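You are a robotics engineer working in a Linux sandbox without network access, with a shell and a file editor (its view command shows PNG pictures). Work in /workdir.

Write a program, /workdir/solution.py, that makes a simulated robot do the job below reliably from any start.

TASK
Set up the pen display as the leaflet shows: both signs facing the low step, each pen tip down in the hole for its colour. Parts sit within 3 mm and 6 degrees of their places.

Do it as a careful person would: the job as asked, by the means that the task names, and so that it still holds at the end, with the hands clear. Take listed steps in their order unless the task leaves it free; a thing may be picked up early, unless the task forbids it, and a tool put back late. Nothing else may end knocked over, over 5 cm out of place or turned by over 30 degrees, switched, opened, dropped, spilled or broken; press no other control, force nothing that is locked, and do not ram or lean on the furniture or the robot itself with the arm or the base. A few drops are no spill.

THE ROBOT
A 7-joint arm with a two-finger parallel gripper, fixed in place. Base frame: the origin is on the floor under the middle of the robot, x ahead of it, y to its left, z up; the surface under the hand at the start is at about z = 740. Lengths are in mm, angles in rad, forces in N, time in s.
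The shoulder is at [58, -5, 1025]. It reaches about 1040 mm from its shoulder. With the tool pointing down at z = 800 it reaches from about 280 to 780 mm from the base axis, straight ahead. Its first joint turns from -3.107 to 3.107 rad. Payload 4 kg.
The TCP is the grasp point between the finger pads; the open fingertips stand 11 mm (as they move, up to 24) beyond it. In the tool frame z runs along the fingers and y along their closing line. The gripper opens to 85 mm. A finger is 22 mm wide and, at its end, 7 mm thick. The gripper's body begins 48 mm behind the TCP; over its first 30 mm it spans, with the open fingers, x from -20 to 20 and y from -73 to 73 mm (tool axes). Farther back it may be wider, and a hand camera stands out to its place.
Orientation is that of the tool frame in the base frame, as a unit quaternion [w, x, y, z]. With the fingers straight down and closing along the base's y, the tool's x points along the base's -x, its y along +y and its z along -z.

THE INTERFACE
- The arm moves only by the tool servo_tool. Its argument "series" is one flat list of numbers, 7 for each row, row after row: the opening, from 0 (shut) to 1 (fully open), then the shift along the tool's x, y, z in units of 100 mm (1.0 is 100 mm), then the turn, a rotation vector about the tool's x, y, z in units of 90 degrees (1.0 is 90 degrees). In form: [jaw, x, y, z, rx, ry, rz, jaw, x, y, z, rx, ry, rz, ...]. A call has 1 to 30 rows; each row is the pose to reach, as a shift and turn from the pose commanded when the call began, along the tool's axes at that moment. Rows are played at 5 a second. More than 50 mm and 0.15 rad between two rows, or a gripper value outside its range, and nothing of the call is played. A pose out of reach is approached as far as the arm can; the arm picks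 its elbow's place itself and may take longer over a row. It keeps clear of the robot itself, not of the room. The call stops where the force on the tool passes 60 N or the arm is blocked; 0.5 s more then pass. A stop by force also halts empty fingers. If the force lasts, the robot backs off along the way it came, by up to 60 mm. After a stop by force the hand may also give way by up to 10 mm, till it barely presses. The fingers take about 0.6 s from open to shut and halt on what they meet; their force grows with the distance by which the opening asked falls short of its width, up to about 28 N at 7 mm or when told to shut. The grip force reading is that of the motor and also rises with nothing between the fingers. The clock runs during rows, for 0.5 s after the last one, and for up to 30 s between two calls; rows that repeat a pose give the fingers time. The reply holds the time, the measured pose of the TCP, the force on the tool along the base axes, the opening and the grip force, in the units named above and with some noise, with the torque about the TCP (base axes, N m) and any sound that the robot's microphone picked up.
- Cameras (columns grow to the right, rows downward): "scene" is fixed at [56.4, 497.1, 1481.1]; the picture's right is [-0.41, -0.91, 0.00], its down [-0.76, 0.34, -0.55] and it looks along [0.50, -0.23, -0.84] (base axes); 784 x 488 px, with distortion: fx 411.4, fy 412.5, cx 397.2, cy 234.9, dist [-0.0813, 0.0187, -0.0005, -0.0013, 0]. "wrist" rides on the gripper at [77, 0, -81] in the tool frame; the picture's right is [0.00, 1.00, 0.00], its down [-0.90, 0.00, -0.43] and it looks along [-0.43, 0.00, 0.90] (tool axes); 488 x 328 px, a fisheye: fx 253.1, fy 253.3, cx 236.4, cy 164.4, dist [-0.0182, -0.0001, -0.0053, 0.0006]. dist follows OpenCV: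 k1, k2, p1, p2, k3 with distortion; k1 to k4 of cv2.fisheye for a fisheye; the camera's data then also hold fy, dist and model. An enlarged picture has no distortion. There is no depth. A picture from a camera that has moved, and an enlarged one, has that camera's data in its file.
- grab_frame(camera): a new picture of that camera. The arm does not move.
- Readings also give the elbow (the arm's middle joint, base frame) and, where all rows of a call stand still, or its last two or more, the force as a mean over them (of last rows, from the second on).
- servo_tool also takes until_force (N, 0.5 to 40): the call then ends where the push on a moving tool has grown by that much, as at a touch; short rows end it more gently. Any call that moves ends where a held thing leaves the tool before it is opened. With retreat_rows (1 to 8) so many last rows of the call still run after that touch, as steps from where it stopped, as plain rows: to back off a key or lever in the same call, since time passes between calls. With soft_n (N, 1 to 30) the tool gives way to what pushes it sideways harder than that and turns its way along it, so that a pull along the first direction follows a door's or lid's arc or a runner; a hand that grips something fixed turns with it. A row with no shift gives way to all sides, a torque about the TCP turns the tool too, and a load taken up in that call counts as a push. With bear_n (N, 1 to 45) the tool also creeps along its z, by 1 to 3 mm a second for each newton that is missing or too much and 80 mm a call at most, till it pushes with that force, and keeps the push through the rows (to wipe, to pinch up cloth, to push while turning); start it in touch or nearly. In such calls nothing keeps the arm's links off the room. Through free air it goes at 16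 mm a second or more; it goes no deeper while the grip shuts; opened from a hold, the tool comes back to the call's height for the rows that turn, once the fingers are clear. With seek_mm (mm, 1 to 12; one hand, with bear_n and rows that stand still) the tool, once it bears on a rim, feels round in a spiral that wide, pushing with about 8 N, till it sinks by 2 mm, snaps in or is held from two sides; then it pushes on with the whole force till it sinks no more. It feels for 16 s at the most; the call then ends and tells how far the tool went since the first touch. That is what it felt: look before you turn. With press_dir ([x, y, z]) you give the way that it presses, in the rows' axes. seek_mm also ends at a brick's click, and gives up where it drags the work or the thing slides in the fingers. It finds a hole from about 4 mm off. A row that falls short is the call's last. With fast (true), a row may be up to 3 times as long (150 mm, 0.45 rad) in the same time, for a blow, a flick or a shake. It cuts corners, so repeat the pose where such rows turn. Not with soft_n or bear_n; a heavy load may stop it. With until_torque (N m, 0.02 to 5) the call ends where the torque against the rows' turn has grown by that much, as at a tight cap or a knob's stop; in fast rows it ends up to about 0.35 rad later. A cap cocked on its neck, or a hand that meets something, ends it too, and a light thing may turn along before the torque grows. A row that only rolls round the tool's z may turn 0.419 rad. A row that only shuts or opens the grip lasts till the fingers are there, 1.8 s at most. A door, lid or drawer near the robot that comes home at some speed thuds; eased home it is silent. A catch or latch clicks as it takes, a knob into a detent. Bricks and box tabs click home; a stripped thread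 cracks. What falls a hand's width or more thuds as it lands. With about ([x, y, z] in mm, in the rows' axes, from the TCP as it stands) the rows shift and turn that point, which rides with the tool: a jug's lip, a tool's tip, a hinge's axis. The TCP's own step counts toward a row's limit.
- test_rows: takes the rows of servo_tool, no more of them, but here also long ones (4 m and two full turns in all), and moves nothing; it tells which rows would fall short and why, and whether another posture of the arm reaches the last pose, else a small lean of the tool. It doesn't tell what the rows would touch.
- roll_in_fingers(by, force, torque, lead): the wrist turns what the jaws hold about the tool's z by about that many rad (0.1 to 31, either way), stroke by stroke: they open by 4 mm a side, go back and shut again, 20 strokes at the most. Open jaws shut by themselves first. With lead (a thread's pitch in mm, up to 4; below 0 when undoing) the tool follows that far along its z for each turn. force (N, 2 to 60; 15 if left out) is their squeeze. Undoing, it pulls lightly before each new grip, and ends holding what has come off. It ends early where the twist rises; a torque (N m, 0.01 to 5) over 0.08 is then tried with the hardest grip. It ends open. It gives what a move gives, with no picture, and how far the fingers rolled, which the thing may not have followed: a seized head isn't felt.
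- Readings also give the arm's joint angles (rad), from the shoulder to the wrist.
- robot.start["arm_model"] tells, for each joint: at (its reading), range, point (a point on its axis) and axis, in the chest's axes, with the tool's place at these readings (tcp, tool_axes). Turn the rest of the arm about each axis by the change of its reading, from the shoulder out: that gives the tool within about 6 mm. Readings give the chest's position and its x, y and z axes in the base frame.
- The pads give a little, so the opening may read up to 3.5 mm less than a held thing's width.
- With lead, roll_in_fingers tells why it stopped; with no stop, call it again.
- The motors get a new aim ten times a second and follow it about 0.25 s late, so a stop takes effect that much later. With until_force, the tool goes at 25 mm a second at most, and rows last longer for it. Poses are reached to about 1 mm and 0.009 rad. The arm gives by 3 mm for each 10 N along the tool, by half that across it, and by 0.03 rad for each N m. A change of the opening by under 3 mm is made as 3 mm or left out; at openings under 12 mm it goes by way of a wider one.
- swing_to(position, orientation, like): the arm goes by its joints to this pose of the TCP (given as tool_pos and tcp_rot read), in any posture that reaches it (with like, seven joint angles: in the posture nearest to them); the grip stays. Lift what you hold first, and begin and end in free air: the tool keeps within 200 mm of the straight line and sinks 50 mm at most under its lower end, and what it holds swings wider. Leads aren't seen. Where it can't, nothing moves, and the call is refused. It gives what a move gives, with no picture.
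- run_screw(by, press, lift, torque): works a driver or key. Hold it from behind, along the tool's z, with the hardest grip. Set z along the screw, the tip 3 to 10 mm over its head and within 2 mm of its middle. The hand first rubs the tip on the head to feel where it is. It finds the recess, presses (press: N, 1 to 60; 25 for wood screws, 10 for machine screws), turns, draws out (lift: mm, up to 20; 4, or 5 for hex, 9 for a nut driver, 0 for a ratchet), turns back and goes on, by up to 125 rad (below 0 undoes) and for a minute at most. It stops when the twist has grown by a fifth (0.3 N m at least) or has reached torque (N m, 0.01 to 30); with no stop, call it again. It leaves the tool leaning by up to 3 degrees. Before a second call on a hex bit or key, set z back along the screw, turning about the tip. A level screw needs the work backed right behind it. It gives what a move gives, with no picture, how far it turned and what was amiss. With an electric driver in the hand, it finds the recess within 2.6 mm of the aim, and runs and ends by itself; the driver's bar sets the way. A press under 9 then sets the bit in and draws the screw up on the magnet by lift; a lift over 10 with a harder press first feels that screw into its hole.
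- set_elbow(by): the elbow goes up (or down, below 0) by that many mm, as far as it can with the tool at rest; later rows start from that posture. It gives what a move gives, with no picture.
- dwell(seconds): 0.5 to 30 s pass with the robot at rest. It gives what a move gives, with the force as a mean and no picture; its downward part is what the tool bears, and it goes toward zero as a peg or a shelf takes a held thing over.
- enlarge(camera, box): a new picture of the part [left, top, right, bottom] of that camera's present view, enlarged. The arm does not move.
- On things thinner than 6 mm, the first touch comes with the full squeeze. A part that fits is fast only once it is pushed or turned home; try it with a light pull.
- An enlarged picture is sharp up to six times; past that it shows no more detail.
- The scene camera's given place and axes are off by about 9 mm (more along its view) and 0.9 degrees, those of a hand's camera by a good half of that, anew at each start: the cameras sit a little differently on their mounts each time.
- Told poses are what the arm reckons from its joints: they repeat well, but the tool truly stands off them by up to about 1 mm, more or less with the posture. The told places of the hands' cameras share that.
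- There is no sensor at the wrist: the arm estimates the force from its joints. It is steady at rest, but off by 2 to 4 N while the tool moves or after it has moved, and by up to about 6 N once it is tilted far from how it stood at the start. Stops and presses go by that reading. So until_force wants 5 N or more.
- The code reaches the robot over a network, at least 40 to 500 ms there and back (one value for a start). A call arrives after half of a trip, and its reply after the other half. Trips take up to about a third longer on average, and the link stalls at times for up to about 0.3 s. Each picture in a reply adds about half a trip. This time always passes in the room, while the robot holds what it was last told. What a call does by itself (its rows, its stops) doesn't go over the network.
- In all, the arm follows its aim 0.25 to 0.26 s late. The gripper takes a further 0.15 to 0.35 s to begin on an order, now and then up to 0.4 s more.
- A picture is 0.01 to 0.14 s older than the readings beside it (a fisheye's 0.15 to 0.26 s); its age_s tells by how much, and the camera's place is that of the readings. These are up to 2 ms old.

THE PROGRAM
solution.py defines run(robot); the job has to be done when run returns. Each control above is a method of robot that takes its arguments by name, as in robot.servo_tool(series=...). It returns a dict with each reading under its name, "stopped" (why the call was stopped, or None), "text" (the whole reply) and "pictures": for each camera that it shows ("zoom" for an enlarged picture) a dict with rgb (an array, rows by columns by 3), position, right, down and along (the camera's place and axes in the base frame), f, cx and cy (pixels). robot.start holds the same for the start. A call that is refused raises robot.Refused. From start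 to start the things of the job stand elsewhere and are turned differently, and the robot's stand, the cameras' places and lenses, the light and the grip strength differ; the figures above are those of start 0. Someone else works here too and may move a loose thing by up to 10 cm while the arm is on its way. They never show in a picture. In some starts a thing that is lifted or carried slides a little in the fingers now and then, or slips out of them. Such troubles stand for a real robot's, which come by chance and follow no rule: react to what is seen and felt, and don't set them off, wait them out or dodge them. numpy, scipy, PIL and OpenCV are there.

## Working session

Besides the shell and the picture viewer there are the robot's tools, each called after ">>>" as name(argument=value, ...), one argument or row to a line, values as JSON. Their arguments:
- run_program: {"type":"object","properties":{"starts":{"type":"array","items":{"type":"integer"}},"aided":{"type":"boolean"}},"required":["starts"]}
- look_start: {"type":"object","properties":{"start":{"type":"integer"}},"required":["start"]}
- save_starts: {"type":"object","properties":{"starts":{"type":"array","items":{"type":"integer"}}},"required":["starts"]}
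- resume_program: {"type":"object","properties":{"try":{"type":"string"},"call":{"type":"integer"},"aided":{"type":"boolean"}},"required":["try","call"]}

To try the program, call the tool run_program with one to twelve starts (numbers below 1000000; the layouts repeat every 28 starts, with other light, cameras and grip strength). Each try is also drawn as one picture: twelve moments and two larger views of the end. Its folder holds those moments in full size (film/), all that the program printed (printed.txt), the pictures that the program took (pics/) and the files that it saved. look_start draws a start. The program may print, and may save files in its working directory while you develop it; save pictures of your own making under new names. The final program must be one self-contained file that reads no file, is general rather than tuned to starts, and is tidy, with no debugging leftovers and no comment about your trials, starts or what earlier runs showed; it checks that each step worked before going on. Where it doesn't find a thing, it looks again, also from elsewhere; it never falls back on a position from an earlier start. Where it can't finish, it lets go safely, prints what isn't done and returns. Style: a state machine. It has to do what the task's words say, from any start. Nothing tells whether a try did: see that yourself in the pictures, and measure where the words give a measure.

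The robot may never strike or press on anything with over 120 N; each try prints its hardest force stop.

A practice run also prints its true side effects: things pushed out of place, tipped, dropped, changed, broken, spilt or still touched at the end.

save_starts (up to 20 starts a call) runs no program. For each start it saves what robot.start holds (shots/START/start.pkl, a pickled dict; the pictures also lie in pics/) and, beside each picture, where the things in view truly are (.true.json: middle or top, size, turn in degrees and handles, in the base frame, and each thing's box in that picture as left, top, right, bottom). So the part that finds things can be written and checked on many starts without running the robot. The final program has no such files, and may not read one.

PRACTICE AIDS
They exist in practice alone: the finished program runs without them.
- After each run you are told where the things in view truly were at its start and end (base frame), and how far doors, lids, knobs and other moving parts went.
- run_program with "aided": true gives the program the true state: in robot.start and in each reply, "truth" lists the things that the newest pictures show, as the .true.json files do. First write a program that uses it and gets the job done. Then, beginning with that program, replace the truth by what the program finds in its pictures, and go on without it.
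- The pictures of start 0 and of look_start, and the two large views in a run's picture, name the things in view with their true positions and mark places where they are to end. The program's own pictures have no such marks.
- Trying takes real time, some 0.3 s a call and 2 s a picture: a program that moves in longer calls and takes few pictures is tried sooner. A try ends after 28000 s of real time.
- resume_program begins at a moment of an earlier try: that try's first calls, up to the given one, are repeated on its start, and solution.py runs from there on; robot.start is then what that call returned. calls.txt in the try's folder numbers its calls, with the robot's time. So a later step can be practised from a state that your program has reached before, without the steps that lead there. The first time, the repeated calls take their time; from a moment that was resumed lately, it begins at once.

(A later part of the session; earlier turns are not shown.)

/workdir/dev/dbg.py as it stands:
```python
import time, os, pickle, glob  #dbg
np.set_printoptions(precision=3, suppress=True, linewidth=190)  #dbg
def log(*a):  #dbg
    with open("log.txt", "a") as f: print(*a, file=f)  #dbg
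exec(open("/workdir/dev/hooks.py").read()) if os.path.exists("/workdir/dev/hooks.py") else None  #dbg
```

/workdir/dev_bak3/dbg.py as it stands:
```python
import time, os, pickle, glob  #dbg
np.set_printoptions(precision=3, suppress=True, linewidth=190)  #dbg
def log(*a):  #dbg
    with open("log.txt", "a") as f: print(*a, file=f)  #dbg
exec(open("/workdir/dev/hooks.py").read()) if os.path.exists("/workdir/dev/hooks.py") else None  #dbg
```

```bash
cd /workdir/dev; ls -la; wc -l p[0-9]_*.py dbg.py hooks.py; cat mk.sh; cat mode.txt
```

```text
total 23224
drwxr-xr-x  2 agent agent    4096 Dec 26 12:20 .
drwxr-xr-x 11 agent agent    4096 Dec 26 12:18 ..
-rw-r--r--  1 agent agent 1665058 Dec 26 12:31 a.png
-rw-r--r--  1 agent agent 2913372 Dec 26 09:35 b.png
-rw-r--r--  1 agent agent 3350545 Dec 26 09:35 c.png
-rw-r--r--  1 agent agent     606 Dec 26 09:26 cat.py
-rw-r--r--  1 agent agent     286 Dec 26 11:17 dbg.py
-rw-r--r--  1 agent agent     705 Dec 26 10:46 downs.py
-rw-r--r--  1 agent agent    1124 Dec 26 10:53 held_data.py
-rw-r--r--  1 agent agent    2786 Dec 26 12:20 hooks.py
-rw-r--r--  1 agent agent     879 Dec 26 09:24 lay.py
-rw-r--r--  1 agent agent    2580 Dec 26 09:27 lib0.py
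-rw-r--r--  1 agent agent 3391043 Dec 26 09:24 m0.png
-rw-r--r--  1 agent agent 3348422 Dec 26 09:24 m12.png
-rw-r--r--  1 agent agent 3352657 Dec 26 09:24 m18.png
-rw-r--r--  1 agent agent 2366157 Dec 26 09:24 m24.png
-rw-r--r--  1 agent agent 3200867 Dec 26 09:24 m6.png
-rwxr-xr-x  1 agent agent     275 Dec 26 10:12 mk.sh
-rw-r--r--  1 agent agent       7 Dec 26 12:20 mode.txt
-rw-r--r--  1 agent agent     758 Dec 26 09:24 mont.py
-rw-r--r--  1 agent agent    2957 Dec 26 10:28 off.py
-rw-r--r--  1 agent agent    8849 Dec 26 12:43 p1_geom.py
-rw-r--r--  1 agent agent   13010 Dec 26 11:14 p2_vision.py
-rw-r--r--  1 agent agent    9023 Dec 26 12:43 p3_arm.py
-rw-r--r--  1 agent agent   13480 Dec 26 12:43 p4_world.py
-rw-r--r--  1 agent agent    6760 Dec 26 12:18 p5_look.py
-rw-r--r--  1 agent agent    8602 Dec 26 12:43 p6_move.py
-rw-r--r--  1 agent agent   21342 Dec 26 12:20 p7_job.py
-rw-r--r--  1 agent agent    1373 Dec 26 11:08 plan_test.py
-rw-r--r--  1 agent agent    1757 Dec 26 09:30 rect.py
-rw-r--r--  1 agent agent    1172 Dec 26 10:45 summ.py
-rw-r--r--  1 agent agent     421 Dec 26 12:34 t.py
-rw-r--r--  1 agent agent    3251 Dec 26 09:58 x_run.py
  220 p1_geom.py
  255 p2_vision.py
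  193 p3_arm.py
  262 p4_world.py
  129 p5_look.py
  159 p6_move.py
  430 p7_job.py
    5 dbg.py
   57 hooks.py
 1710 total
#!/bin/bash
# mk.sh        -> development build (with log lines);  mk.sh final -> clean build
cd /workdir/dev
if [ "$1" = final ]; then cat p[0-9]_*.py | grep -v '#dbg' > ../solution.py
else cat p[0-9]_*.py dbg.py $1 > ../solution.py; fi
python3 -m py_compile ../solution.py
survey
```

```bash
cd /workdir/dev; cat p0_*.py p1_*.py p2_*.py
```

```text
"""Assembles the pen display: sides, riser, rails, signs and pens, in the leaflet's order.

Every part is found by fitting its edge model to pictures of the hand camera.
Lengths are in mm, angles in rad, poses are 4 x 4 matrices in the robot's base frame.
"""
from functools import lru_cache

import cv2
import numpy as np
from scipy.optimize import linear_sum_assignment
from scipy.spatial.transform import Rotation

TABLE_Z = 740.0
UP = np.array([0.0, 0.0, 1.0])


# ---------------------------------------------------------------- poses

def pose(p=(0, 0, 0), turn=(0, 0, 0)):
    T = np.eye(4)
    T[:3, :3] = Rotation.from_rotvec(np.asarray(turn, float)).as_matrix()
    T[:3, 3] = p
    return T


def shift(x=0.0, y=0.0, z=0.0):
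    return pose((x, y, z))


def flat(x, y, z, yaw):
    return pose((x, y, z), (0, 0, yaw))


def inv(T):
    out = np.eye(4)
    out[:3, :3] = T[:3, :3].T
    out[:3, 3] = -T[:3, :3].T @ T[:3, 3]
    return out


def apply(T, points):
    return np.asarray(points, float) @ T[:3, :3].T + T[:3, 3]


def twist(T):
    """A pose as six numbers: its shift and its rotation vector."""
    return np.r_[T[:3, 3], Rotation.from_matrix(T[:3, :3]).as_rotvec()]


def untwist(d):
    return pose(d[:3], d[3:])


def turn_about(point, turn):
    return shift(*point) @ pose(turn=turn) @ shift(*-np.asarray(point, float))


def yaw_of(T):
    return np.arctan2(T[1, 0], T[0, 0])


def wrap(angle):
    return (angle + np.pi) % (2 * np.pi) - np.pi


def unit(v):
    return v / (np.linalg.norm(v, axis=-1, keepdims=True) + 1e-12)


def apart(A, B):
    """The distance and the angle between two poses."""
    d = twist(inv(A) @ B)
    return np.linalg.norm(d[:3]), np.linalg.norm(d[3:])


def hand_down(p, yaw, lean=0.0):
    """Fingers down at p with the camera's side toward yaw; lean tips the wrist toward the camera's side."""
    return flat(*p, yaw) @ pose(turn=(0, lean, 0)) @ pose(turn=(np.pi, 0, 0))


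# ---------------------------------------------------------------- shapes

class Shape:
    """Edges to look for and boxes that hide what is behind them."""

    def __init__(self, edges, boxes, spacing=2.5):
        self.boxes = np.array(boxes, float).reshape(-1, 2, 3)
        self.low, self.high = self.boxes[:, 0].min(0), self.boxes[:, 1].max(0)
        self.middle = (self.low + self.high) / 2
        self.edges, points, tangents = edges, [], []
        for a, b in np.array(edges, float):
            length = np.linalg.norm(b - a)
            n = max(3 if length > 3.5 else 1, int(length / spacing))
            along = 0.5 + (np.arange(n) - (n - 1) / 2) / n * max(0.6, 1 - 2 / length)
            points.append(a + along[:, None] * (b - a))
            tangents.append(np.tile((b - a) / length, (n, 1)))
        self.points, self.tangents = np.vstack(points), np.vstack(tangents)

    def corners(self):
        return np.array([[b[i, 0], b[j, 1], b[k, 2]] for b in self.boxes
                         for i in (0, 1) for j in (0, 1) for k in (0, 1)])


def ray_hits(eye, points, boxes, margin):
    """Which rays from eye to the points pass through one of the boxes, grown by margin."""
    rays = points - eye
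    rays = np.where(np.abs(rays) < 1e-9, 1e-9, rays)[:, None]
    a, b = (boxes[:, 0] - margin - eye) / rays, (boxes[:, 1] + margin - eye) / rays
    enter, leave = np.minimum(a, b).max(2), np.maximum(a, b).min(2)
    return ((enter < leave) & (enter < 1) & (leave > 0)).any(1)


def loop(points):
    return list(zip(points, points[1:] + points[:1]))


def rectangle(x, y, z, dx, dy):
    return loop([(x + i * dx / 2, y + j * dy / 2, z) for i, j in ((-1, -1), (1, -1), (1, 1), (-1, 1))])


def circle(x, y, z, diameter):
    """Short tangents all round a circle."""
    r, edges = diameter / 2, []
    for a in np.arange(16) * np.pi / 8:
        c, s = np.cos(a), np.sin(a)
        edges.append(((x + r * c + s, y + r * s - c, z), (x + r * c - s, y + r * s + c, z)))
    return edges


def block(dx, dy, z0, z1, x=0.0, y=0.0):
    return [(x - dx / 2, y - dy / 2, z0), (x + dx / 2, y + dy / 2, z1)]


def block_edges(dx, dy, z0, z1, x=0.0, y=0.0):
    top, bottom = rectangle(x, y, z1, dx, dy), rectangle(x, y, z0, dx, dy)
    return top + bottom + [(a[0], b[0]) for a, b in zip(top, bottom)]


def plate_edges(profile, place, thickness):
    """Edges of a plate cut to a profile; place(u, v, w) gives the point at depth w."""
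    faces = [[place(u, v, w) for u, v in profile] for w in (-thickness / 2, thickness / 2)]
    return loop(faces[0]) + loop(faces[1]) + list(zip(*faces))


def side_shape():
    profile = [(-40, -14), (40, -14), (40, 0), (68, 0), (68, 190), (61.4, 190), (59.4, 188), (59.4, 178),
               (54.6, 178), (54.6, 188), (52.6, 190), (46, 190), (46, 80), (32, 80), (32, 92), (16, 92), (16, 80),
               (2, 80), (2, 48), (-14, 48), (-14, 60), (-30, 60), (-30, 48), (-43, 48), (-43, 26), (-49.6, 26),
               (-51.6, 24), (-51.6, 14), (-56.4, 14), (-56.4, 24), (-58.4, 26), (-66, 26), (-66, 0), (-40, 0)]
    spans = [(-40, 40, -14, 1), (-66, 68, 0, 14), (-66, -56.4, 0, 25), (-51.6, 68, 0, 25), (-43, 68, 0, 48),
             (-30, -14, 0, 60), (2, 68, 0, 80), (16, 32, 0, 92), (46, 68, 0, 178), (46, 54.6, 0, 189),
             (59.4, 68, 0, 189)]
    return Shape(plate_edges(profile, lambda u, v, w: (w, u, v), 6),
                 [[(-3, a, z0), (3, b, z1)] for a, b, z0, z1 in spans])


def sign_shape(height, notch):
    half = [(69.6, 0), (71.4, 1.8), (71.4, notch), (78.6, notch), (78.6, 1.8), (80.4, 0), (95, 0),
            (95, height - 4), (91, height)]
    profile = half + [(-u, v) for u, v in half[::-1]]
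    return Shape(plate_edges(profile, lambda u, v, w: (u, w, v), 4),
                 [block(190, 4, notch, height - 4), block(182, 4, notch, height), block(142.8, 4, 0, height),
                  block(16.4, 4, 0, height - 4, x=86.8), block(16.4, 4, 0, height - 4, x=-86.8)])


def joined(pieces):
    """One shape made of several, each given with its shift. Pens only hide things in it."""
    edges = [(np.add(a, at), np.add(b, at)) for shape, at in pieces if shape is not PEN for a, b in shape.edges]
    return Shape(edges, np.vstack([shape.boxes + at for shape, at in pieces]), spacing=4)


def holes(y, z, diameter):
    return [edge for x in (-40, 0, 40) for edge in circle(x, y, z, diameter)]


BASE = Shape(rectangle(0, 0, 0, 240, 160) + rectangle(-75, 0, 0, 6.5, 80.6) + rectangle(75, 0, 0, 6.5, 80.6)
             + rectangle(0, 24, 0, 120.8, 36.8) + holes(-22, 0, 10), [block(240, 160, -24, 0)])
SIDE = side_shape()
SIDE_STEPS = Shape([(a, b) for a, b in SIDE.edges if a[0] != b[0]], SIDE.boxes, spacing=1.2)
RISER = Shape(block_edges(120, 36, 0, 38) + holes(0, 38, 10), [block(120, 36, 0, 38)])
RAIL = Shape(block_edges(180, 36, 0, 8) + holes(0, 8, 13.5) + rectangle(-75, 0, 8, 7, 17) + rectangle(75, 0, 8, 7, 17),
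             [block(180, 36, 0, 8)])
HEADER = sign_shape(50, 12)
PRICE = sign_shape(32, 10)
PEN = Shape(block_edges(11, 11, 0, 145), [block(7.7, 7.7, 14, 136), block(1, 1, 0, 145)])
PEN_PROFILE = np.array([(0, 0.7), (20, 5.5), (134, 5.5), (137, 4), (137.1, 2.8), (145, 2.5)])
PARTS_BOARD = Shape(block_edges(230, 280, -18, 0),
                    [block(230, 280, -18, 0), block(8, 104, 0, 8, -62, -80), block(8, 104, 0, 8, 62, -80)], spacing=4)
PEN_BOARD = Shape(block_edges(230, 280, -18, 0) + block_edges(160, 28, 0, 40, y=-100) + block_edges(160, 28, 0, 40, y=-40),
                  [block(230, 280, -18, 0), block(160, 28, 0, 40, y=-100), block(160, 28, 0, 40, y=-40)], spacing=4)


def finger_reach(width):
    """How far the fingertips stand beyond the TCP."""
    return 24.5 - 13 * (width / 85) ** 2


def hand_boxes(width):
    """Boxes round the hand in the tool frame, at this opening."""
    w, tip = width / 2, finger_reach(width)
    fingers = [(11, w, w + 9, tip - 8, tip), (11, w, w + 14, tip - 38, tip - 8),
               (19, max(w - 8, 1), min(w + 30, 73), tip - 55, tip - 38), (19, 1, min(w + 46, 73), -48, tip - 55)]
    boxes = [[(-x, min(s * a, s * b), z0), (x, max(s * a, s * b), z1)] for x, a, b, z0, z1 in fingers for s in (-1, 1)]
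    return np.array(boxes + [block(42, 146, -85, -46), block(76, 76, -300, -85), block(20, 36, -128, -85, x=-48)], float)


@lru_cache(maxsize=None)
def hand_points(width):
    """Points all over the hand and its cameras, in the tool frame."""
    cameras = [block(62, 30, -125, -80, x=69), block(34, 92, -175, -140, x=55)]
    return np.vstack([box_points(box) for box in list(hand_boxes(width)) + cameras])


def box_points(box, spacing=7.0):
    """Points on the faces of a box."""
    low, high = np.asarray(box, float)
    ticks = [np.linspace(a, b, 2 + int((b - a) / spacing)) for a, b in zip(low, high)]
    points = np.stack(np.meshgrid(*ticks), -1).reshape(-1, 3)
    return points[((points == low) | (points == high)).any(1)]


# ---------------------------------------------------------------- vision

class View:
    """One picture with its lens. The camera stands at carrier @ mount."""

    def __init__(self, picture, carrier, mount, width=None):
        self.lens = picture
        self.rgb = np.asarray(picture["rgb"], np.float32)
        self.carrier, self.mount, self.width = carrier, mount, width
        self.soft = cv2.GaussianBlur(self.rgb, (0, 0), 0.8)
        self.valid = np.ones(self.rgb.shape[:2], np.uint8)
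        if picture.get("model") == "fisheye":
            self.valid = (cv2.blur(self.rgb.max(2), (3, 3)) > 8).astype(np.uint8)
        self.valid = cv2.erode(self.valid, np.ones((7, 7), np.uint8), borderValue=0)
        self.corner = 0.5 if "model" in picture else 0.0
        self.fields = {}

    @property
    def camera(self):
        return self.carrier @ self.mount

    def project(self, points):
        """Pixels of points given in the camera's frame."""
        lens, x, y, z = self.lens, points[..., 0], points[..., 1], points[..., 2]
        k = lens.get("dist", (0, 0, 0, 0))
        if lens.get("model") == "fisheye":
            r = np.hypot(x, y) + 1e-9
            t = np.minimum(np.arctan2(r, z), 1.4)
            t2 = t * t
            gain = t * (1 + t2 * (k[0] + t2 * (k[1] + t2 * (k[2] + t2 * k[3])))) / r
            x, y = x * gain, y * gain
        else:
            z = np.maximum(z, 1.0)
            x, y = x / z, y / z
            r2 = np.minimum(x * x + y * y, 3.0)
            gain = 1 + r2 * (k[0] + r2 * k[1])
            x, y = (x * gain + 2 * k[2] * x * y + k[3] * (r2 + 2 * x * x),
                    y * gain + 2 * k[3] * x * y + k[2] * (r2 + 2 * y * y))
        return np.stack([lens["cx"] + lens["f"] * x, lens["cy"] + lens.get("fy", lens["f"]) * y], -1) - self.corner

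    def pixels(self, points):
        return self.project(apply(inv(self.camera), points))

    def inside(self, pixels):
        h, w = self.valid.shape
        return self.valid[np.clip(pixels[..., 1], 0, h - 1).astype(int), np.clip(pixels[..., 0], 0, w - 1).astype(int)] > 0

    def field(self, blur, hue=None):
        """The picture's edges, or its likeness to a hue, blurred."""
        if (blur, hue) not in self.fields:
            sharp = edge_field(self.soft) * self.valid[..., None] if hue is None else likeness(self.soft, hue) * self.valid
            self.fields[blur, hue] = cv2.GaussianBlur(sharp, (0, 0), blur)
        return self.fields[blur, hue]

    def unhidden(self, points, others):
        """Which points are in the picture, with neither the hand nor one of the other solids in front."""
        free = self.inside(self.pixels(points))
        eye = self.camera[:3, 3]
        if self.width is not None:
            others = list(others) + [(hand_boxes(self.width)[:-2], self.carrier, 1.0)]
        for boxes, T, margin in others:
            back = inv(T)
            free[free] = ~ray_hits(apply(back, eye), apply(back, points[free]), boxes, margin)
        return free

    def top_down(self, z, centre, half, step):
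        """The picture laid onto a level plane, and the points of that plane."""
        ticks = np.arange(-half, half + step / 2, step)
        x, y = np.meshgrid(centre[0] + ticks, centre[1] + ticks)
        points = np.stack([x, y, np.full_like(x, z)], -1)
        return lookup(self.soft, self.pixels(points)), points


def lookup(image, pixels):
    """Interpolated values of an image at an array of pixels."""
    flat_pixels = pixels.reshape(-1, 2).astype(np.float32)
    count = len(flat_pixels)
    padded = np.zeros((-(-max(count, 1) // 1024) * 1024, 2), np.float32)
    padded[:count] = flat_pixels
    values = cv2.remap(image, padded.reshape(-1, 1024, 2), None, cv2.INTER_LINEAR, borderMode=cv2.BORDER_REPLICATE)
    return values.reshape(len(padded), -1)[:count].reshape(pixels.shape[:-1] + image.shape[2:])


def edge_field(image, floor=3.5):
    """Edge direction as a doubled angle; its length nears 1 on any clear edge."""
    gx = cv2.Sobel(image, cv2.CV_32F, 1, 0, scale=0.125)
    gy = cv2.Sobel(image, cv2.CV_32F, 0, 1, scale=0.125)
    xx, yy, xy = (gx * gx).sum(2), (gy * gy).sum(2), (gx * gy).sum(2)
    energy = xx + yy + 1e-6
    size = np.sqrt(energy)
    crest = size / (cv2.dilate(size, np.ones((5, 5), np.uint8)) + 1e-6)
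    return np.stack([xx - yy, 2 * xy], -1) * (crest ** 2 / (energy + floor ** 2))[..., None]


def likeness(rgb, hue):
    """How well each colour agrees with a hue, from 0 to 1."""
    hues, saturation, value = cv2.cvtColor(rgb.reshape(-1, 1, 3) / 255, cv2.COLOR_RGB2HSV)[:, 0].T
    gap = (hues - hue + 180) % 360 - 180
    return (np.exp(-(gap / 20) ** 2) * np.clip((saturation - 0.1) / 0.3, 0, 1) * (value > 0.1)).reshape(rgb.shape[:-1])


def visible_edges(shape, T, view, others):
    """The shape's edge points, with their directions, that the view should show."""
    eye = apply(inv(T), view.camera[:3, 3])
    points, tangents = shape.points, shape.tangents
    keep = np.linalg.norm(np.cross(unit(points - eye), tangents), axis=1) > 0.2
    keep &= ~ray_hits(eye, points, shape.boxes, -0.02)
    keep[keep] = view.unhidden(apply(T, points[keep]), others)
    return points[keep], tangents[keep]


def normals_in(view, to_camera, points, tangents):
    at = view.project(apply(to_camera, points))
    along = unit(view.project(apply(to_camera, points + 0.2 * tangents)) - at)
    return at, np.stack([-along[:, 1], along[:, 0]], -1)


def find_edges(view, at, normals, reach):
    """For each point, the distance along its normal to the likeliest edge within reach, and a weight for it."""
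    steps = np.arange(-reach - 1.5, reach + 1.51, 0.5)
    along = np.stack([normals[:, 1], -normals[:, 0]], -1)
    line = at[:, None] + steps[None, :, None] * normals[:, None]
    profile = sum(lookup(view.soft, line + k * along[:, None]) for k in (-1.2, 0, 1.2)) / 3
    slope = np.linalg.norm(profile[:, 2:] - profile[:, :-2], axis=2)
    before, here, after = slope[:, :-2], slope[:, 1:-1], slope[:, 2:]
    places = steps[2:-2]
    merit = np.where((here >= before) & (here > after) & (here > 2.0), np.sqrt(here), 0) * np.exp(-(places / reach) ** 2)
    rows, best = np.arange(len(at)), merit.argmax(1)
    before, here, after = before[rows, best], here[rows, best], after[rows, best]
    offset = places[best] + 0.25 * (before - after) / np.minimum(before - 2 * here + after, -1e-6)
    found = merit[rows, best] > 0
    return np.where(found, offset, 0), np.where(found, here ** 2 / (here ** 2 + 25), 0)


def edge_terms(shape, T, view, others, reach):
    """Edge distances in one view, their weights, and how they change with a twist of the shape."""
    points, tangents = visible_edges(shape, T, view, others)
    to_camera = inv(view.camera) @ T
    at, normals = normals_in(view, to_camera, points, tangents)
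    offsets, weights = find_edges(view, at, normals, reach)
    gradient = np.stack([((view.project(apply(to_camera, points + 0.01 * axis)) - at) * normals).sum(1) / 0.01
                         for axis in np.eye(3)], -1)
    return offsets, weights, np.hstack([gradient, np.cross(points, gradient)]), points


class Fit:
    """A fitted pose, the share of the expected edge points that were found, and their number."""

    def __init__(self, T, share, count):
        self.T, self.share, self.count = T, share, count

    def good(self, share=0.5, count=30):
        return self.share >= share and self.count >= count


def doubt(shifts, turns, frame=np.eye(4)):
    """Maps unit errors to twists of a shape that may shift and turn by so much along and about the frame's axes."""
    axes, spread = frame[:3, :3], np.zeros((6, 6))
    spread[:3, :3], spread[3:, 3:] = axes * shifts, axes * turns
    spread[:3, 3:] = np.cross(frame[:3, 3], spread[3:, 3:].T).T
    return spread


def refine(shape, T, views, others, spread, reaches=(4, 3, 2, 1.5, 1.5), prior=None):
    """Pulls the pose onto the edges. spread is the doubt about the prior pose."""
    prior = T if prior is None else prior
    stiffness = 4.0 * np.linalg.inv(spread @ spread.T)
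    offsets = weights = np.zeros(0)
    for reach in reaches:
        terms = [edge_terms(shape, T, view, others, reach) for view in views]
        offsets, weights, slopes = (np.concatenate([t[k] for t in terms]) for k in range(3))
        step, drift = np.zeros(6), twist(inv(prior) @ T)
        for scale in (reach, reach / 2, reach / 3, reach / 3):
            w = weights / (1 + ((offsets - slopes @ step) / scale) ** 2) ** 2
            step = np.linalg.solve((slopes.T * w) @ slopes + stiffness, (slopes.T * w) @ offsets - stiffness @ drift)
        offsets = offsets - slopes @ step
        T = T @ untwist(step)
    found = (np.abs(offsets) < 0.9) & (weights > 0.2)
    return Fit(T, found.mean() if len(found) else 0.0, int(found.sum()))


def scattered(view, T, twists, points):
    """The pixels of a shape's points at each of these twists from T."""
    to_camera = inv(view.camera) @ T
    turns = (to_camera[:3, :3] @ Rotation.from_rotvec(twists[:, 3:]).as_matrix()).transpose(0, 2, 1)
    return view.project(points @ turns + apply(to_camera, twists[:, :3])[:, None])


def edge_scores(shape, T, twists, view, others, blur):
    """How well the picture's edges agree with the shape at each of these twists from T."""
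    points, tangents = visible_edges(shape, T, view, others)
    if len(points) < 8:
        return np.zeros(len(twists))
    stride = 1 + len(points) // 220
    points, tangents = points[::stride], tangents[::stride]
    at = scattered(view, T, twists, points)
    along = unit(scattered(view, T, twists, points + 0.2 * tangents) - at)
    field = lookup(view.field(blur), at)
    tx, ty = along[..., 0], along[..., 1]
    return (field[..., 0] * (ty * ty - tx * tx) - field[..., 1] * 2 * tx * ty).mean(1)


def best_twists(score, spread, tries, caution=0.0):
    """Twists within the spread, best first by score(twists, blur). caution weighs against the larger ones."""
    rng, free = np.random.default_rng(0), spread.shape[1]
    cloud = rng.normal(size=(tries, free)) * rng.uniform(0.05, 1.3, (tries, 1))
    for blur, scatter in ((3.0, 0.2), (2.0, 0.07), (1.4, 0.025), (1.4, 0.0)):
        merit = score(cloud @ spread.T, blur)
        leaders = cloud[np.argsort(caution * abs(merit.max()) * np.linalg.norm(cloud, axis=1) - merit)[:40]]
        cloud = np.vstack([leaders, np.repeat(leaders, 15, 0) + rng.normal(size=(600, free)) * scatter])
    return leaders @ spread.T


def hunt(shape, T, views, others, spread, tries=1500):
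    """The best fit among poses scattered round T by spread."""
    leaders = best_twists(lambda twists, blur: sum(edge_scores(shape, T, twists, view, others, blur) for view in views),
                          spread, tries)
    fits = [refine(shape, T @ untwist(d), views, others, spread, prior=T) for d in (np.zeros(6), leaders[0], leaders[20])]
    return max(fits, key=lambda fit: fit.share * np.sqrt(fit.count))


def sweep(shape, T, view, others, half, yaws, keep=4):
    """Likely poses of a shape that lies like T, anywhere within half of T and turned by one of the yaws."""
    step = float(np.clip(np.linalg.norm(view.camera[:3, 3] - T[:3, 3]) / view.lens["f"], 1.0 + half / 300, 3.0))
    points, tangents = apply(T, shape.points) - T[:3, 3], shape.tangents @ T[:3, :3].T
    levels, counts = np.unique(np.round(points[np.abs(tangents[:, 2]) < 0.1, 2] + 0.01), return_counts=True)
    level = levels[np.argmax(counts + 0.01 * levels)]
    chosen = (np.abs(points[:, 2] - level) < 0.6) & (np.abs(tangents[:, 2]) < 0.1)
    points, angles = points[chosen, :2], np.arctan2(tangents[chosen, 1], tangents[chosen, 0]) + np.pi / 2
    radius = int(np.linalg.norm(points, axis=1).max() / step) + 2
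    image, plane = view.top_down(T[2, 3] + level, T[:2, 3], half + radius * step, step)
    seen = view.unhidden(plane.reshape(-1, 3), others).reshape(plane.shape[:2])
    field = cv2.GaussianBlur(edge_field(image) * seen[..., None], (0, 0), 1.2).astype(np.float32)
    best, best_yaw = None, None
    for yaw in yaws:
        c, s = np.cos(yaw), np.sin(yaw)
        cells = np.round(points @ np.array([[c, s], [-s, c]]) / step).astype(int) + radius
        stencil = np.zeros((2 * radius + 1, 2 * radius + 1, 2), np.float32)
        np.add.at(stencil, (cells[:, 1], cells[:, 0]),
                  np.stack([np.cos(2 * (angles + yaw)), np.sin(2 * (angles + yaw))], -1))
        score = cv2.matchTemplate(field, stencil, cv2.TM_CCORR)
        if best is None:
            best, best_yaw = score, np.full(score.shape, yaw)
        best_yaw[score > best] = yaw
        best = np.maximum(best, score)
    poses = []
    for _ in range(keep):
        row, column = np.unravel_index(best.argmax(), best.shape)
        found = flat(0, 0, 0, best_yaw[row, column]) @ T
        found[:3, 3] = [*plane[row + radius, column + radius, :2], T[2, 3]]
        poses.append(found)
        cv2.circle(best, (int(column), int(row)), int(12 / step), -1e9, -1)
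    return poses
cat: 'p0_*.py': No such file or directory
```

```bash
cd /workdir/dev; cat p3_*.py p4_*.py
```

```text
# ---------------------------------------------------------------- arm and cameras

class Trouble(Exception):
    """A step did not work out."""


def reading_pose(reply):
    w, x, y, z = reply["tcp_rot"]
    return pose(reply["tool_pos"], Rotation.from_quat([x, y, z, w]).as_rotvec())


def camera_pose(picture):
    axes = np.array([picture["right"], picture["down"], picture["along"]], float).T
    return pose(picture["position"], Rotation.from_matrix(axes).as_rotvec())


class Arm:
    """Moves the tool to poses in the base frame. T is where it stands, aim where it would if nothing pushed it."""

    known = True

    def __init__(self, robot):
        self.robot = robot
        self.jaw = 1.0
        self.note(robot.start)
        self.aim = self.T
        model = robot.start["arm_model"]
        shoulder, elbow, wrist = (np.array(model["point"][k], float) for k in (1, 3, 5))
        self.shoulder = np.array([*model["point"][0][:2], shoulder[2]]) + robot.start["chest position"]
        self.wrist = np.array([0, 0, -np.linalg.norm(wrist - model["tcp"])])
        self.span = np.linalg.norm(elbow - shoulder) + np.linalg.norm(wrist - elbow) - 10

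    def note(self, reply):
        self.reply = reply
        self.T = reading_pose(reply)
        self.width = float(reply["grip_width"])
        self.force = np.array(reply["force"], float)
        self.joints = np.array(reply["joint angles"], float)

    @property
    def holding(self):
        return self.jaw == 0 and self.width > 1.5 and "left the tool" not in str(self.reply["stopped"])

    def series(self, poses):
        back, rows = inv(self.aim), []
        for T in poses:
            d = twist(back @ T)
            rows += [self.jaw, *d[:3] / 100, *d[3:] / (np.pi / 2)]
        return [float(v) for v in rows]

    def play(self, poses, touching=False, **options):
        """Runs through the poses. Tells whether the last one was reached without a stop."""
        for k in range(0, len(poses), 20):
            part = poses[k:k + 20]
            self.note(self.robot.servo_tool(series=self.series(part), **options))
            stopped = bool(self.reply["stopped"])
            unfinished = k + 20 < len(poses)
            self.aim = part[-1] if (touching or unfinished) and not stopped else self.T
            if self.jaw == 0 and not self.holding:
                raise Trouble("the fingers are empty")
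            if stopped:
                return False
        return True

    def line(self, goal, step=25.0, start=None):
        start = self.aim if start is None else start
        turn = Rotation.from_matrix(goal[:3, :3] @ start[:3, :3].T).as_rotvec()
        way = goal[:3, 3] - start[:3, 3]
        n = int(max(1, np.ceil(np.linalg.norm(way) / step), np.ceil(np.linalg.norm(turn) / 0.135)))
        return [shift(*way * k / n) @ turn_about(start[:3, 3], turn * k / n) @ start for k in range(1, n + 1)]

    def move(self, goal, step=25.0, **options):
        return self.play(self.line(goal, step) + [goal], **options)

    def open_to(self, width, goal=None):
        self.jaw = float(np.clip(width / 85, 0, 1))
        self.play([self.aim if goal is None else goal] * 3, touching=True)

    def keep_elbow_up(self):
        if self.reply["elbow"][2] < self.shoulder[2] + 130 and self.stretch(self.T) < -60:
            log("  elbow", self.reply["elbow"], self.joints)  #dbg
            self.note(self.robot.set_elbow(by=300))
            self.aim = self.T
            log("  elbow", self.reply["elbow"], self.joints)  #dbg

    def roll_at(self, goal):
        """The wrist's roll at the goal, with the camera facing away from the robot as zero."""
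        return wrap(yaw_of(goal) - np.arctan2(goal[1, 3], goal[0, 3]))

    def stretch(self, T):
        """By how much the tool at T would be beyond easy reach; below zero if it is within."""
        return np.linalg.norm(apply(T, self.wrist) - self.shoulder) - self.span

    def headroom(self, T):
        """How far the tool can rise from T."""
        way = apply(T, self.wrist) - self.shoulder
        return np.sqrt(max(self.span ** 2 - way[0] ** 2 - way[1] ** 2, 0)) - way[2]

    def reachable(self, T, pivot=None):
        """T, tipped toward the robot about the pivot or the TCP by as much as it takes to reach it."""
        pivot = T[:3, 3] if pivot is None else pivot
        axis = unit(np.cross(pivot - self.shoulder, UP))
        tipped = (turn_about(pivot, axis * lean) @ T for lean in np.arange(0, 1.0, 0.02))
        return next((E for E in tipped if self.stretch(E) <= 0), T)

    def crossing(self, start, goal):
        """Poses on a way between two poses that keeps off the robot's stand and the wrist within its range."""
        sweep_angle = wrap(np.arctan2(goal[1, 3], goal[0, 3]) - np.arctan2(start[1, 3], start[0, 3]))
        roll = self.joints[6] + wrap(self.roll_at(start) - self.joints[6])
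        slack = np.clip(self.joints[6] - roll, -0.3, 0.3)
        spin = wrap(self.roll_at(goal) + slack) - slack - roll + sweep_angle
        if abs(spin) > 5.5 and abs(roll + wrap(spin) - sweep_angle) < np.pi + 0.15:
            spin = wrap(spin)
        tilt = twist(inv(flat(0, 0, 0, spin) @ start) @ goal)[3:]
        way = goal[:3, 3] - start[:3, 3]
        n = int(max(2, np.ceil(np.linalg.norm(way) / 29), np.ceil((abs(spin) + np.linalg.norm(tilt)) / 0.13)))
        least = min(300, *(np.linalg.norm(E[:2, 3] - self.shoulder[:2]) for E in (start, goal)))
        poses = []
        for s in np.arange(n + 1) / n:
            T = flat(0, 0, 0, spin * s) @ start @ pose(turn=tilt * s)
            T[:3, 3] = start[:3, 3] + way * s
            out = T[:2, 3] - self.shoulder[:2]
            T[:2, 3] = self.shoulder[:2] + unit(out) * max(np.linalg.norm(out), least)
            poses.append(T)
        return poses

    def through(self, poses, step=30.0):
        """The poses with so many between them that no row is too long."""
        rows, last = [], self.aim
        for T in poses:
            rows += self.line(T, step, last)
            last = T
        return rows


class Eyes:
    """Takes pictures and keeps the hand camera's true place on the hand."""

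    def __init__(self, robot, arm):
        self.robot, self.arm = robot, arm
        first = robot.start["pictures"]["wrist"]
        self.told_mount = inv(arm.T) @ camera_pose(first)
        self.mount = self.told_mount
        self.lens = self.hand_view(first)

    def hand_view(self, picture):
        return View(picture, camera_pose(picture) @ inv(self.told_mount), self.mount, self.arm.width)

    def wide(self):
        return self.hand_view(self.robot.grab_frame(camera="wrist")["pictures"]["wrist"])

    def close(self, shape, T, others, margin=10):
        """An enlarged picture of the hand camera that holds what it can see of the shape."""
        self.lens.carrier, self.lens.mount, self.lens.width = self.arm.T, self.mount, self.arm.width
        points, _ = visible_edges(shape, T, self.lens, others)
        if not len(points):
            return self.wide()
        pixels = self.lens.pixels(apply(T, points))
        size = np.array(self.lens.valid.shape[::-1], float)
        low, high = np.clip(pixels.min(0) - margin, 0, size), np.clip(pixels.max(0) + margin, 0, size)
        half = np.clip((high - low) / 2, 45, 160)
        middle = np.clip((low + high) / 2, half, size - half)
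        box = [float(v) for v in (*(middle - half), *(middle + half))]
        return self.hand_view(self.robot.enlarge(camera="wrist", box=box)["pictures"]["zoom"])


def calibrate(views, poses, mount):
    """The hand camera's mount and the base's pose that agree best with all views of the base.

    poses holds the base as fitted to each view alone."""
    readings = []
    for view, T in zip(views, poses):
        offsets, weights, _, points = edge_terms(BASE, T, view, [], 1.5)
        at, normals = normals_in(view, inv(view.camera) @ T, *visible_edges(BASE, T, view, []))
        readings.append((view, points, at + offsets[:, None] * normals, normals, weights))
    start = flat(*np.mean([T[:2, 3] for T in poses], 0), TABLE_Z + 24, yaw_of(poses[0]))
    weights = np.concatenate([r[4] for r in readings])
    spread = np.array([5, 5, 5, 0.012, 0.012, 0.012, 20, 20, 0.15, 1e-4, 1e-4, 0.1])

    def misses(x):
        base, eye = start @ untwist(x[6:]), mount @ untwist(x[:6])
        return np.concatenate([((view.project(apply(inv(view.carrier @ eye) @ base, points)) - seen) * normals).sum(1)
                               for view, points, seen, normals, _ in readings])

    x = np.zeros(12)
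    for scale in (100, 10, 3, 1.5, 1, 1, 1):
        miss = misses(x)
        slopes = np.stack([(misses(x + 1e-5 * axis) - miss) / 1e-5 for axis in np.eye(12)], -1)
        w = 0.1 * weights / (1 + (miss / scale) ** 2)
        x -= np.linalg.solve((slopes.T * w) @ slopes + np.diag(spread ** -2.0), (slopes.T * w) @ miss + x / spread ** 2)
    return mount @ untwist(x[:6]), start @ untwist(x[6:]), float(np.percentile(np.abs(misses(x)[weights > 0.2]), 85))



# ---------------------------------------------------------------- the things on the table

class Thing:
    """Something with a shape. Its pose is local, in the frame of the holder that it rests on, if it has one."""

    def __init__(self, name, shape):
        self.name, self.shape, self.holder, self.local = name, shape, None, None

    @property
    def known(self):
        return self.local is not None and (self.holder is None or self.holder.known)

    @property
    def T(self):
        return self.local if self.holder is None else self.holder.T @ self.local

    @property
    def centre(self):
        return apply(self.T, self.shape.middle)

    def set(self, T):
        self.local = T if self.holder is None else inv(self.holder.T) @ T


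class Holder(Thing):
    """The base or a board: it lies level on the table, with its top at this height."""

    def __init__(self, name, shape, outline, height):
        super().__init__(name, shape)
        self.outline, self.height = outline, height

    def set(self, T):
        self.local = flat(T[0, 3], T[1, 3], np.clip(T[2, 3], self.height - 1.5, self.height + 1.5), yaw_of(T))


class Seat:
    """A place for a part on a holder.

    Heights count from the seated part: it first touches at sink and is surely in below caught. The hand aims
    for drop, with the part's top tipped toward the front by tilt."""

    def __init__(self, holder, local, sink=0.0, caught=4.0, drop=-1.5, tilt=0.0):
        self.holder, self.local = holder, local
        self.sink, self.caught, self.drop, self.tilt = sink, caught, drop, tilt

    @property
    def T(self):
        return self.holder.T @ self.local


class Part(Thing):
    """A piece of the display, due at this step. seat is its place on the base; place is the seat that it now sits in."""

    def __init__(self, name, step, kind, place, seat, hue=None):
        super().__init__(name, kind.shape)
        self.step, self.kind, self.seat, self.hue = step, kind, seat, hue
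        self.place = self.last_pose = None
        self.troubles = 0
        if place:
            self.sit(place, place.local)

    @property
    def done(self):
        return self.place is self.seat

    def sit(self, place, local):
        self.place, self.holder, self.local = place, place.holder, local

    def rest_on(self, holder, T):
        self.place, self.holder = None, holder
        self.set(T)

    def lose(self):
        if self.known:
            self.last_pose = self.T
        self.place = self.holder = self.local = None


class Grasp:
    """The tool's pose in the part's frame, the part's width there and the gaps for taking it and for letting go."""

    def __init__(self, T, widths, cost=0.0):
        self.T, self.widths, self.cost = T, widths, cost
        self.width, self.opening, self.parting = widths


class Kind:
    """How a sort of part is handled.

    play is the doubt about it in its seat; spins are the turns about its upright axis that leave it the same;
    lies are the turns from upright to the ways it can lie on the table."""

    def __init__(self, shape, grasps, play, spins, lies):
        self.shape, self.grasps, self.play, self.spins, self.lies = shape, grasps, play, spins, lies
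        self.points = np.vstack([box_points(box) for box in shape.boxes])
        self.balance = np.unique(np.round(self.points / 7), axis=0).mean(0) * 7

    def lying(self, lie, x, y, z, yaw=0.0):
        """Its pose when it lies in this way on a surface at height z, with its centre of mass over x, y."""
        T = pose(turn=lie) @ shift(*-self.balance)
        return flat(x, y, z - apply(T, self.shape.points)[:, 2].min(), yaw) @ T


def both_ends(x, z, widths, lean=0.0, cost=0.0):
    """Grasps across a long part with the camera toward either end."""
    return [Grasp(flat(0, 0, 0, yaw) @ hand_down((x, 0, z), 0, lean), widths, cost) for yaw in HALF_TURNS]


def lying_grasps(frames, widths, thickness):
    """Grasps with the fingertips on a part that lies down; the slanted ones can stand it up.

    In each frame x points up from the lying part and z toward the end that will be on top."""
    grasps, reach = [], finger_reach(widths[0])
    for slant in (0.65, 0.92, np.pi / 2, 2.0):
        for camera, sign in ((0, 1), (np.pi, -1)):
            hand = hand_down((0, 0, 0), camera, sign * slant) @ shift(0, 0, 6 - reach)
            lowest = apply(hand, [(11, 0, reach), (-11, 0, reach)])[:, 0].min()
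            grasps += [Grasp(frame @ shift(0.5 - thickness / 2 - lowest) @ hand, widths, 14) for frame in frames]
    return grasps


def side_grasps():
    """Best is the grasp over the centre of mass, leaning away from the post; the others need less reach."""
    places = [(16, 82, 0.4, 0), (16, 82, 0.52, 2)] + [(-22, z, lean, 5 + 10 * lean + (z - 50) / 23)
                                                      for lean in (0, 0.12, 0.24, 0.36, 0.48) for z in (50, 64)]
    return ([Grasp(hand_down((0, y, z), -np.pi / 2, lean), (6, 22, 20), cost) for y, z, lean, cost in places]
            + lying_grasps([flat(0, 57, z, yaw) for z in (112, 160) for yaw in HALF_TURNS], (22, 34, 32), 6))


def rail_grasps():
    return [grasp for x, z, opening, cost in ((-6, 19, 46, 0), (-6, 21.5, 42, 2), (-30, 21.5, 42, 4), (30, 21.5, 42, 4))
            for grasp in both_ends(x, z, (36, opening, min(opening, 44)), 0, cost)]


def sign_grasps(height, z, widths):
    frames = [flat(0, 0, height / 2, yaw) @ pose(turn=(0, np.pi / 2, 0)) @ flat(0, 0, 0, face)
              for yaw in HALF_TURNS for face in (np.pi / 2, -np.pi / 2)]
    return ([grasp for x in (10, 35, 60) for lean in (0, 0.2, -0.2, 0.4, -0.4, 0.6, -0.6)
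             for grasp in both_ends(x, z, widths, lean, x / 20 + 5 * abs(lean))]
            + lying_grasps(frames, (height, height + 10, height + 8), 4))


HALF_TURNS, QUARTER_TURNS, EIGHTH_TURNS = (np.arange(n) * 2 * np.pi / n for n in (2, 4, 8))
UPRIGHT, X_UP, X_DOWN = (0, 0, 0), (0, -np.pi / 2, 0), (0, np.pi / 2, 0)
Y_UP, Y_DOWN = (np.pi / 2, 0, 0), (-np.pi / 2, 0, 0)
SIGN_PLAY = doubt([1.5, 1.5, 0.7], [0.03, 0.003, 0.008])

SIDES = Kind(SIDE, side_grasps(), doubt([1.5, 1.5, 0.7], [0.004, 0.012, 0.01]), [0], [X_UP, X_DOWN])
RISERS = Kind(RISER, both_ends(-8, 42, (36, 52, 44)) + both_ends(-8, 48, (36, 44, 44), 0, 3),
              doubt([2, 2, 1], [0.01, 0.01, 0.02]), HALF_TURNS, [UPRIGHT])
RAILS = Kind(RAIL, rail_grasps(), doubt([2, 2, 0.7], [0.005, 0.005, 0.02]), HALF_TURNS, [UPRIGHT])
PRICES = Kind(PRICE, sign_grasps(32, 45.5, (4, 20, 8)), SIGN_PLAY, [0], [Y_UP, Y_DOWN])
HEADERS = Kind(HEADER, sign_grasps(50, 50, (4, 20, 18)), SIGN_PLAY, [0], [Y_UP, Y_DOWN])
PENS = Kind(PEN, [Grasp(hand_down((0, 0, 134), yaw), (11, 28, 19)) for yaw in QUARTER_TURNS]
            + lying_grasps([shift(0, 0, z) for z in (45, 90, 122)], (11, 24, 19), 11),
            doubt([1, 1, 1], [0.02, 0.02, 1e-4], shift(0, 0, 40)), QUARTER_TURNS, [X_UP])
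STAND = (SIDES, RISERS, RAILS)

RISER_HUE = 182

# The leaflet's pens, back row first, with their hue in degrees and their seats.
PEN_SEATS = [("green", 147, (-40, 24, 25.5)), ("blue", 220, (0, 24, 25.5)), ("purple", 263, (40, 24, 25.5)),
             ("red", 354, (-40, -22, -6.5)), ("gold", 39, (0, -22, -6.5)), ("pink", 330, (40, -22, -6.5))]


class World:
    """What is known of the table's things. The parts are listed in the leaflet's order.

    rests are the boards' seats for each kind; spots are where a part can be laid down or stood on end for a new grasp."""

    def __init__(self, hand):
        self.hand = hand
        base = self.base = Holder("base", BASE, BASE, TABLE_Z + 24)
        parts_board = self.parts_board = Holder("parts board", PARTS_BOARD, PARTS_BOARD, TABLE_Z + 18)
        pen_board = self.pen_board = Holder("pen board", PEN_BOARD, PARTS_BOARD, TABLE_Z + 18)
        self.holders = [base, pen_board, parts_board]
        side_slots = [Seat(parts_board, shift(x, 55, 0), 14) for x in (0, -75)]
        rail_rests = [Seat(parts_board, shift(0, y, 8), 2) for y in (-109, -52)]
        sign_slots = [Seat(pen_board, shift(0, y, -8), 8, 5.5) for y in (40, 105)]
        sockets = [Seat(pen_board, shift(x, y, 0), 40, 25, drop=2) for y in (-100, -40) for x in (-60, 0, 60)]
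        self.rests = {SIDES: side_slots, RISERS: [], RAILS: rail_rests, PRICES: sign_slots, HEADERS: sign_slots,
                      PENS: sockets}
        self.spots = {kind: [Seat(holder, kind.lying(lie, x, y, 0, yaw)) for lie in kind.lies for yaw in yaws]
                      for kind, holder, x, y, yaws in ((SIDES, base, 30, 0, EIGHTH_TURNS),
                                                       (RISERS, parts_board, 0, 62, ()), (RAILS, parts_board, 0, 62, ()),
                                                       (PRICES, parts_board, 0, 62, EIGHTH_TURNS),
                                                       (HEADERS, parts_board, 0, 62, EIGHTH_TURNS),
                                                       (PENS, parts_board, 0, 55, QUARTER_TURNS[1::2]))}
        for kind in (PRICES, HEADERS):
            self.spots[kind] += [Seat(parts_board, kind.lying(end, 0, 55, -14, yaw), 14, 8)
                                 for end in (X_UP, X_DOWN) for yaw in QUARTER_TURNS[1::2]]
        self.riser = Part("riser", 2, RISERS, None, Seat(base, shift(0, 24, -6), 6, 2.5), RISER_HUE)
        self.signs = [Part("price sign", 5, PRICES, sign_slots[0], Seat(base, shift(0, -54, 4), 22, 10.5, 4, 0.07)),
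                      Part("header sign", 5, HEADERS, sign_slots[1], Seat(base, shift(0, 57, 164), 26, 9.5))]
        self.pens = [Part(f"{colour} pen", 6, PENS, socket, Seat(base, shift(*at), 63, 45, 2), hue)
                     for (colour, hue, at), socket in zip(PEN_SEATS, sockets)]
        self.parts = [Part("left side", 1, SIDES, side_slots[0], Seat(base, shift(-75, 0, 0), 14)),
                      Part("right side", 1, SIDES, side_slots[1], Seat(base, shift(75, 0, 0), 14)),
                      self.riser,
                      Part("low rail", 3, RAILS, rail_rests[0], Seat(base, shift(0, -22, 48), 12)),
                      Part("high rail", 4, RAILS, rail_rests[1], Seat(base, shift(0, 24, 80), 12)),
                      *self.signs, *self.pens]

    def free(self, seats):
        return [seat for seat in seats if all(part.place is not seat for part in self.parts)]

    def stopovers(self, part):
        """The rests and spots that have room for the part."""
        return [seat for seat in self.free(self.rests[part.kind]) + self.spots[part.kind]
                if self.gap(apply(seat.T, part.kind.points), part, seat.holder) > 3]

    def dressed(self, holder):
        """The holder with the parts in its seats as one shape, and what else may hide it."""
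        load = [part for part in self.parts if part.holder is holder and part.place]
        shape = joined([(holder.shape, (0, 0, 0))] + [(part.shape, part.place.local[:3, 3]) for part in load])
        return shape, self.solids(holder, *load)

    def standing(self, *left_out):
        return [t for t in self.holders + self.parts if t.known and t not in left_out and t.holder is not self.hand]

    def solids(self, *left_out):
        """What may hide edges in a picture."""
        things = [t for t in self.holders + self.parts if t.known and t not in left_out]
        return [(t.shape.boxes, t.T, -0.3 if t in self.holders else 2.2 if t.shape is PEN else 0.6) for t in things]

    def gap(self, points, *left_out):
        """The least distance of the points from the table and the things on it, up to 30; below zero inside of one."""
        least = min(30.0, points[:, 2].min() - TABLE_Z)
        for thing in self.standing(*left_out):
            local = apply(inv(thing.T), points)
            local = local[((local > thing.shape.low - 30) & (local < thing.shape.high + 30)).all(1)]
            if len(local):
                boxes = thing.shape.boxes
                outside = np.maximum(boxes[:, 0] - local[:, None], local[:, None] - boxes[:, 1]).max(2)
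                least = min(least, outside.min() - 1.6 * (thing.shape is PEN))
        return least

    def can_be_at(self, part, T):
        """Whether the part can be at T: in or at one of its seats, or not sunk into the table or a holder."""
        seats = self.rests[part.kind] + [part.seat] + [spot for spot in self.spots[part.kind] if spot.sink]
        return (any(apart(seat.T, T)[0] < 35 and seat.T[:3, 2] @ T[:3, 2] > 0.7 for seat in seats)
                or self.gap(apply(T, part.kind.points), *self.parts) > -3.5)

    def lift_to_free(self, part, T):
        """How far the part must rise from T to be free of what it sits in or on."""
        points = apply(T, part.kind.points)
        return 5 + next((h for h in range(6, 76, 2) if self.gap(points + h * UP, part) > 1.5), 76)

    def lift_needed(self, points, margin=25.0):
        """How far the points must rise to pass over everything."""
        lift = TABLE_Z + 75 - points[:, 2].min()
        for thing in self.standing():
            level = flat(*thing.T[:3, 3], yaw_of(thing.T))
            local = apply(inv(level), points)
            corners = apply(inv(level) @ thing.T, thing.shape.corners()).reshape(-1, 8, 3)
            for low, high in zip(corners.min(1), corners.max(1)):
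                over = ((local[:, :2] > low[:2] - margin) & (local[:, :2] < high[:2] + margin)).all(1)
                if over.any():
                    lift = max(lift, high[2] + 18 - local[over, 2].min())
        return lift
```

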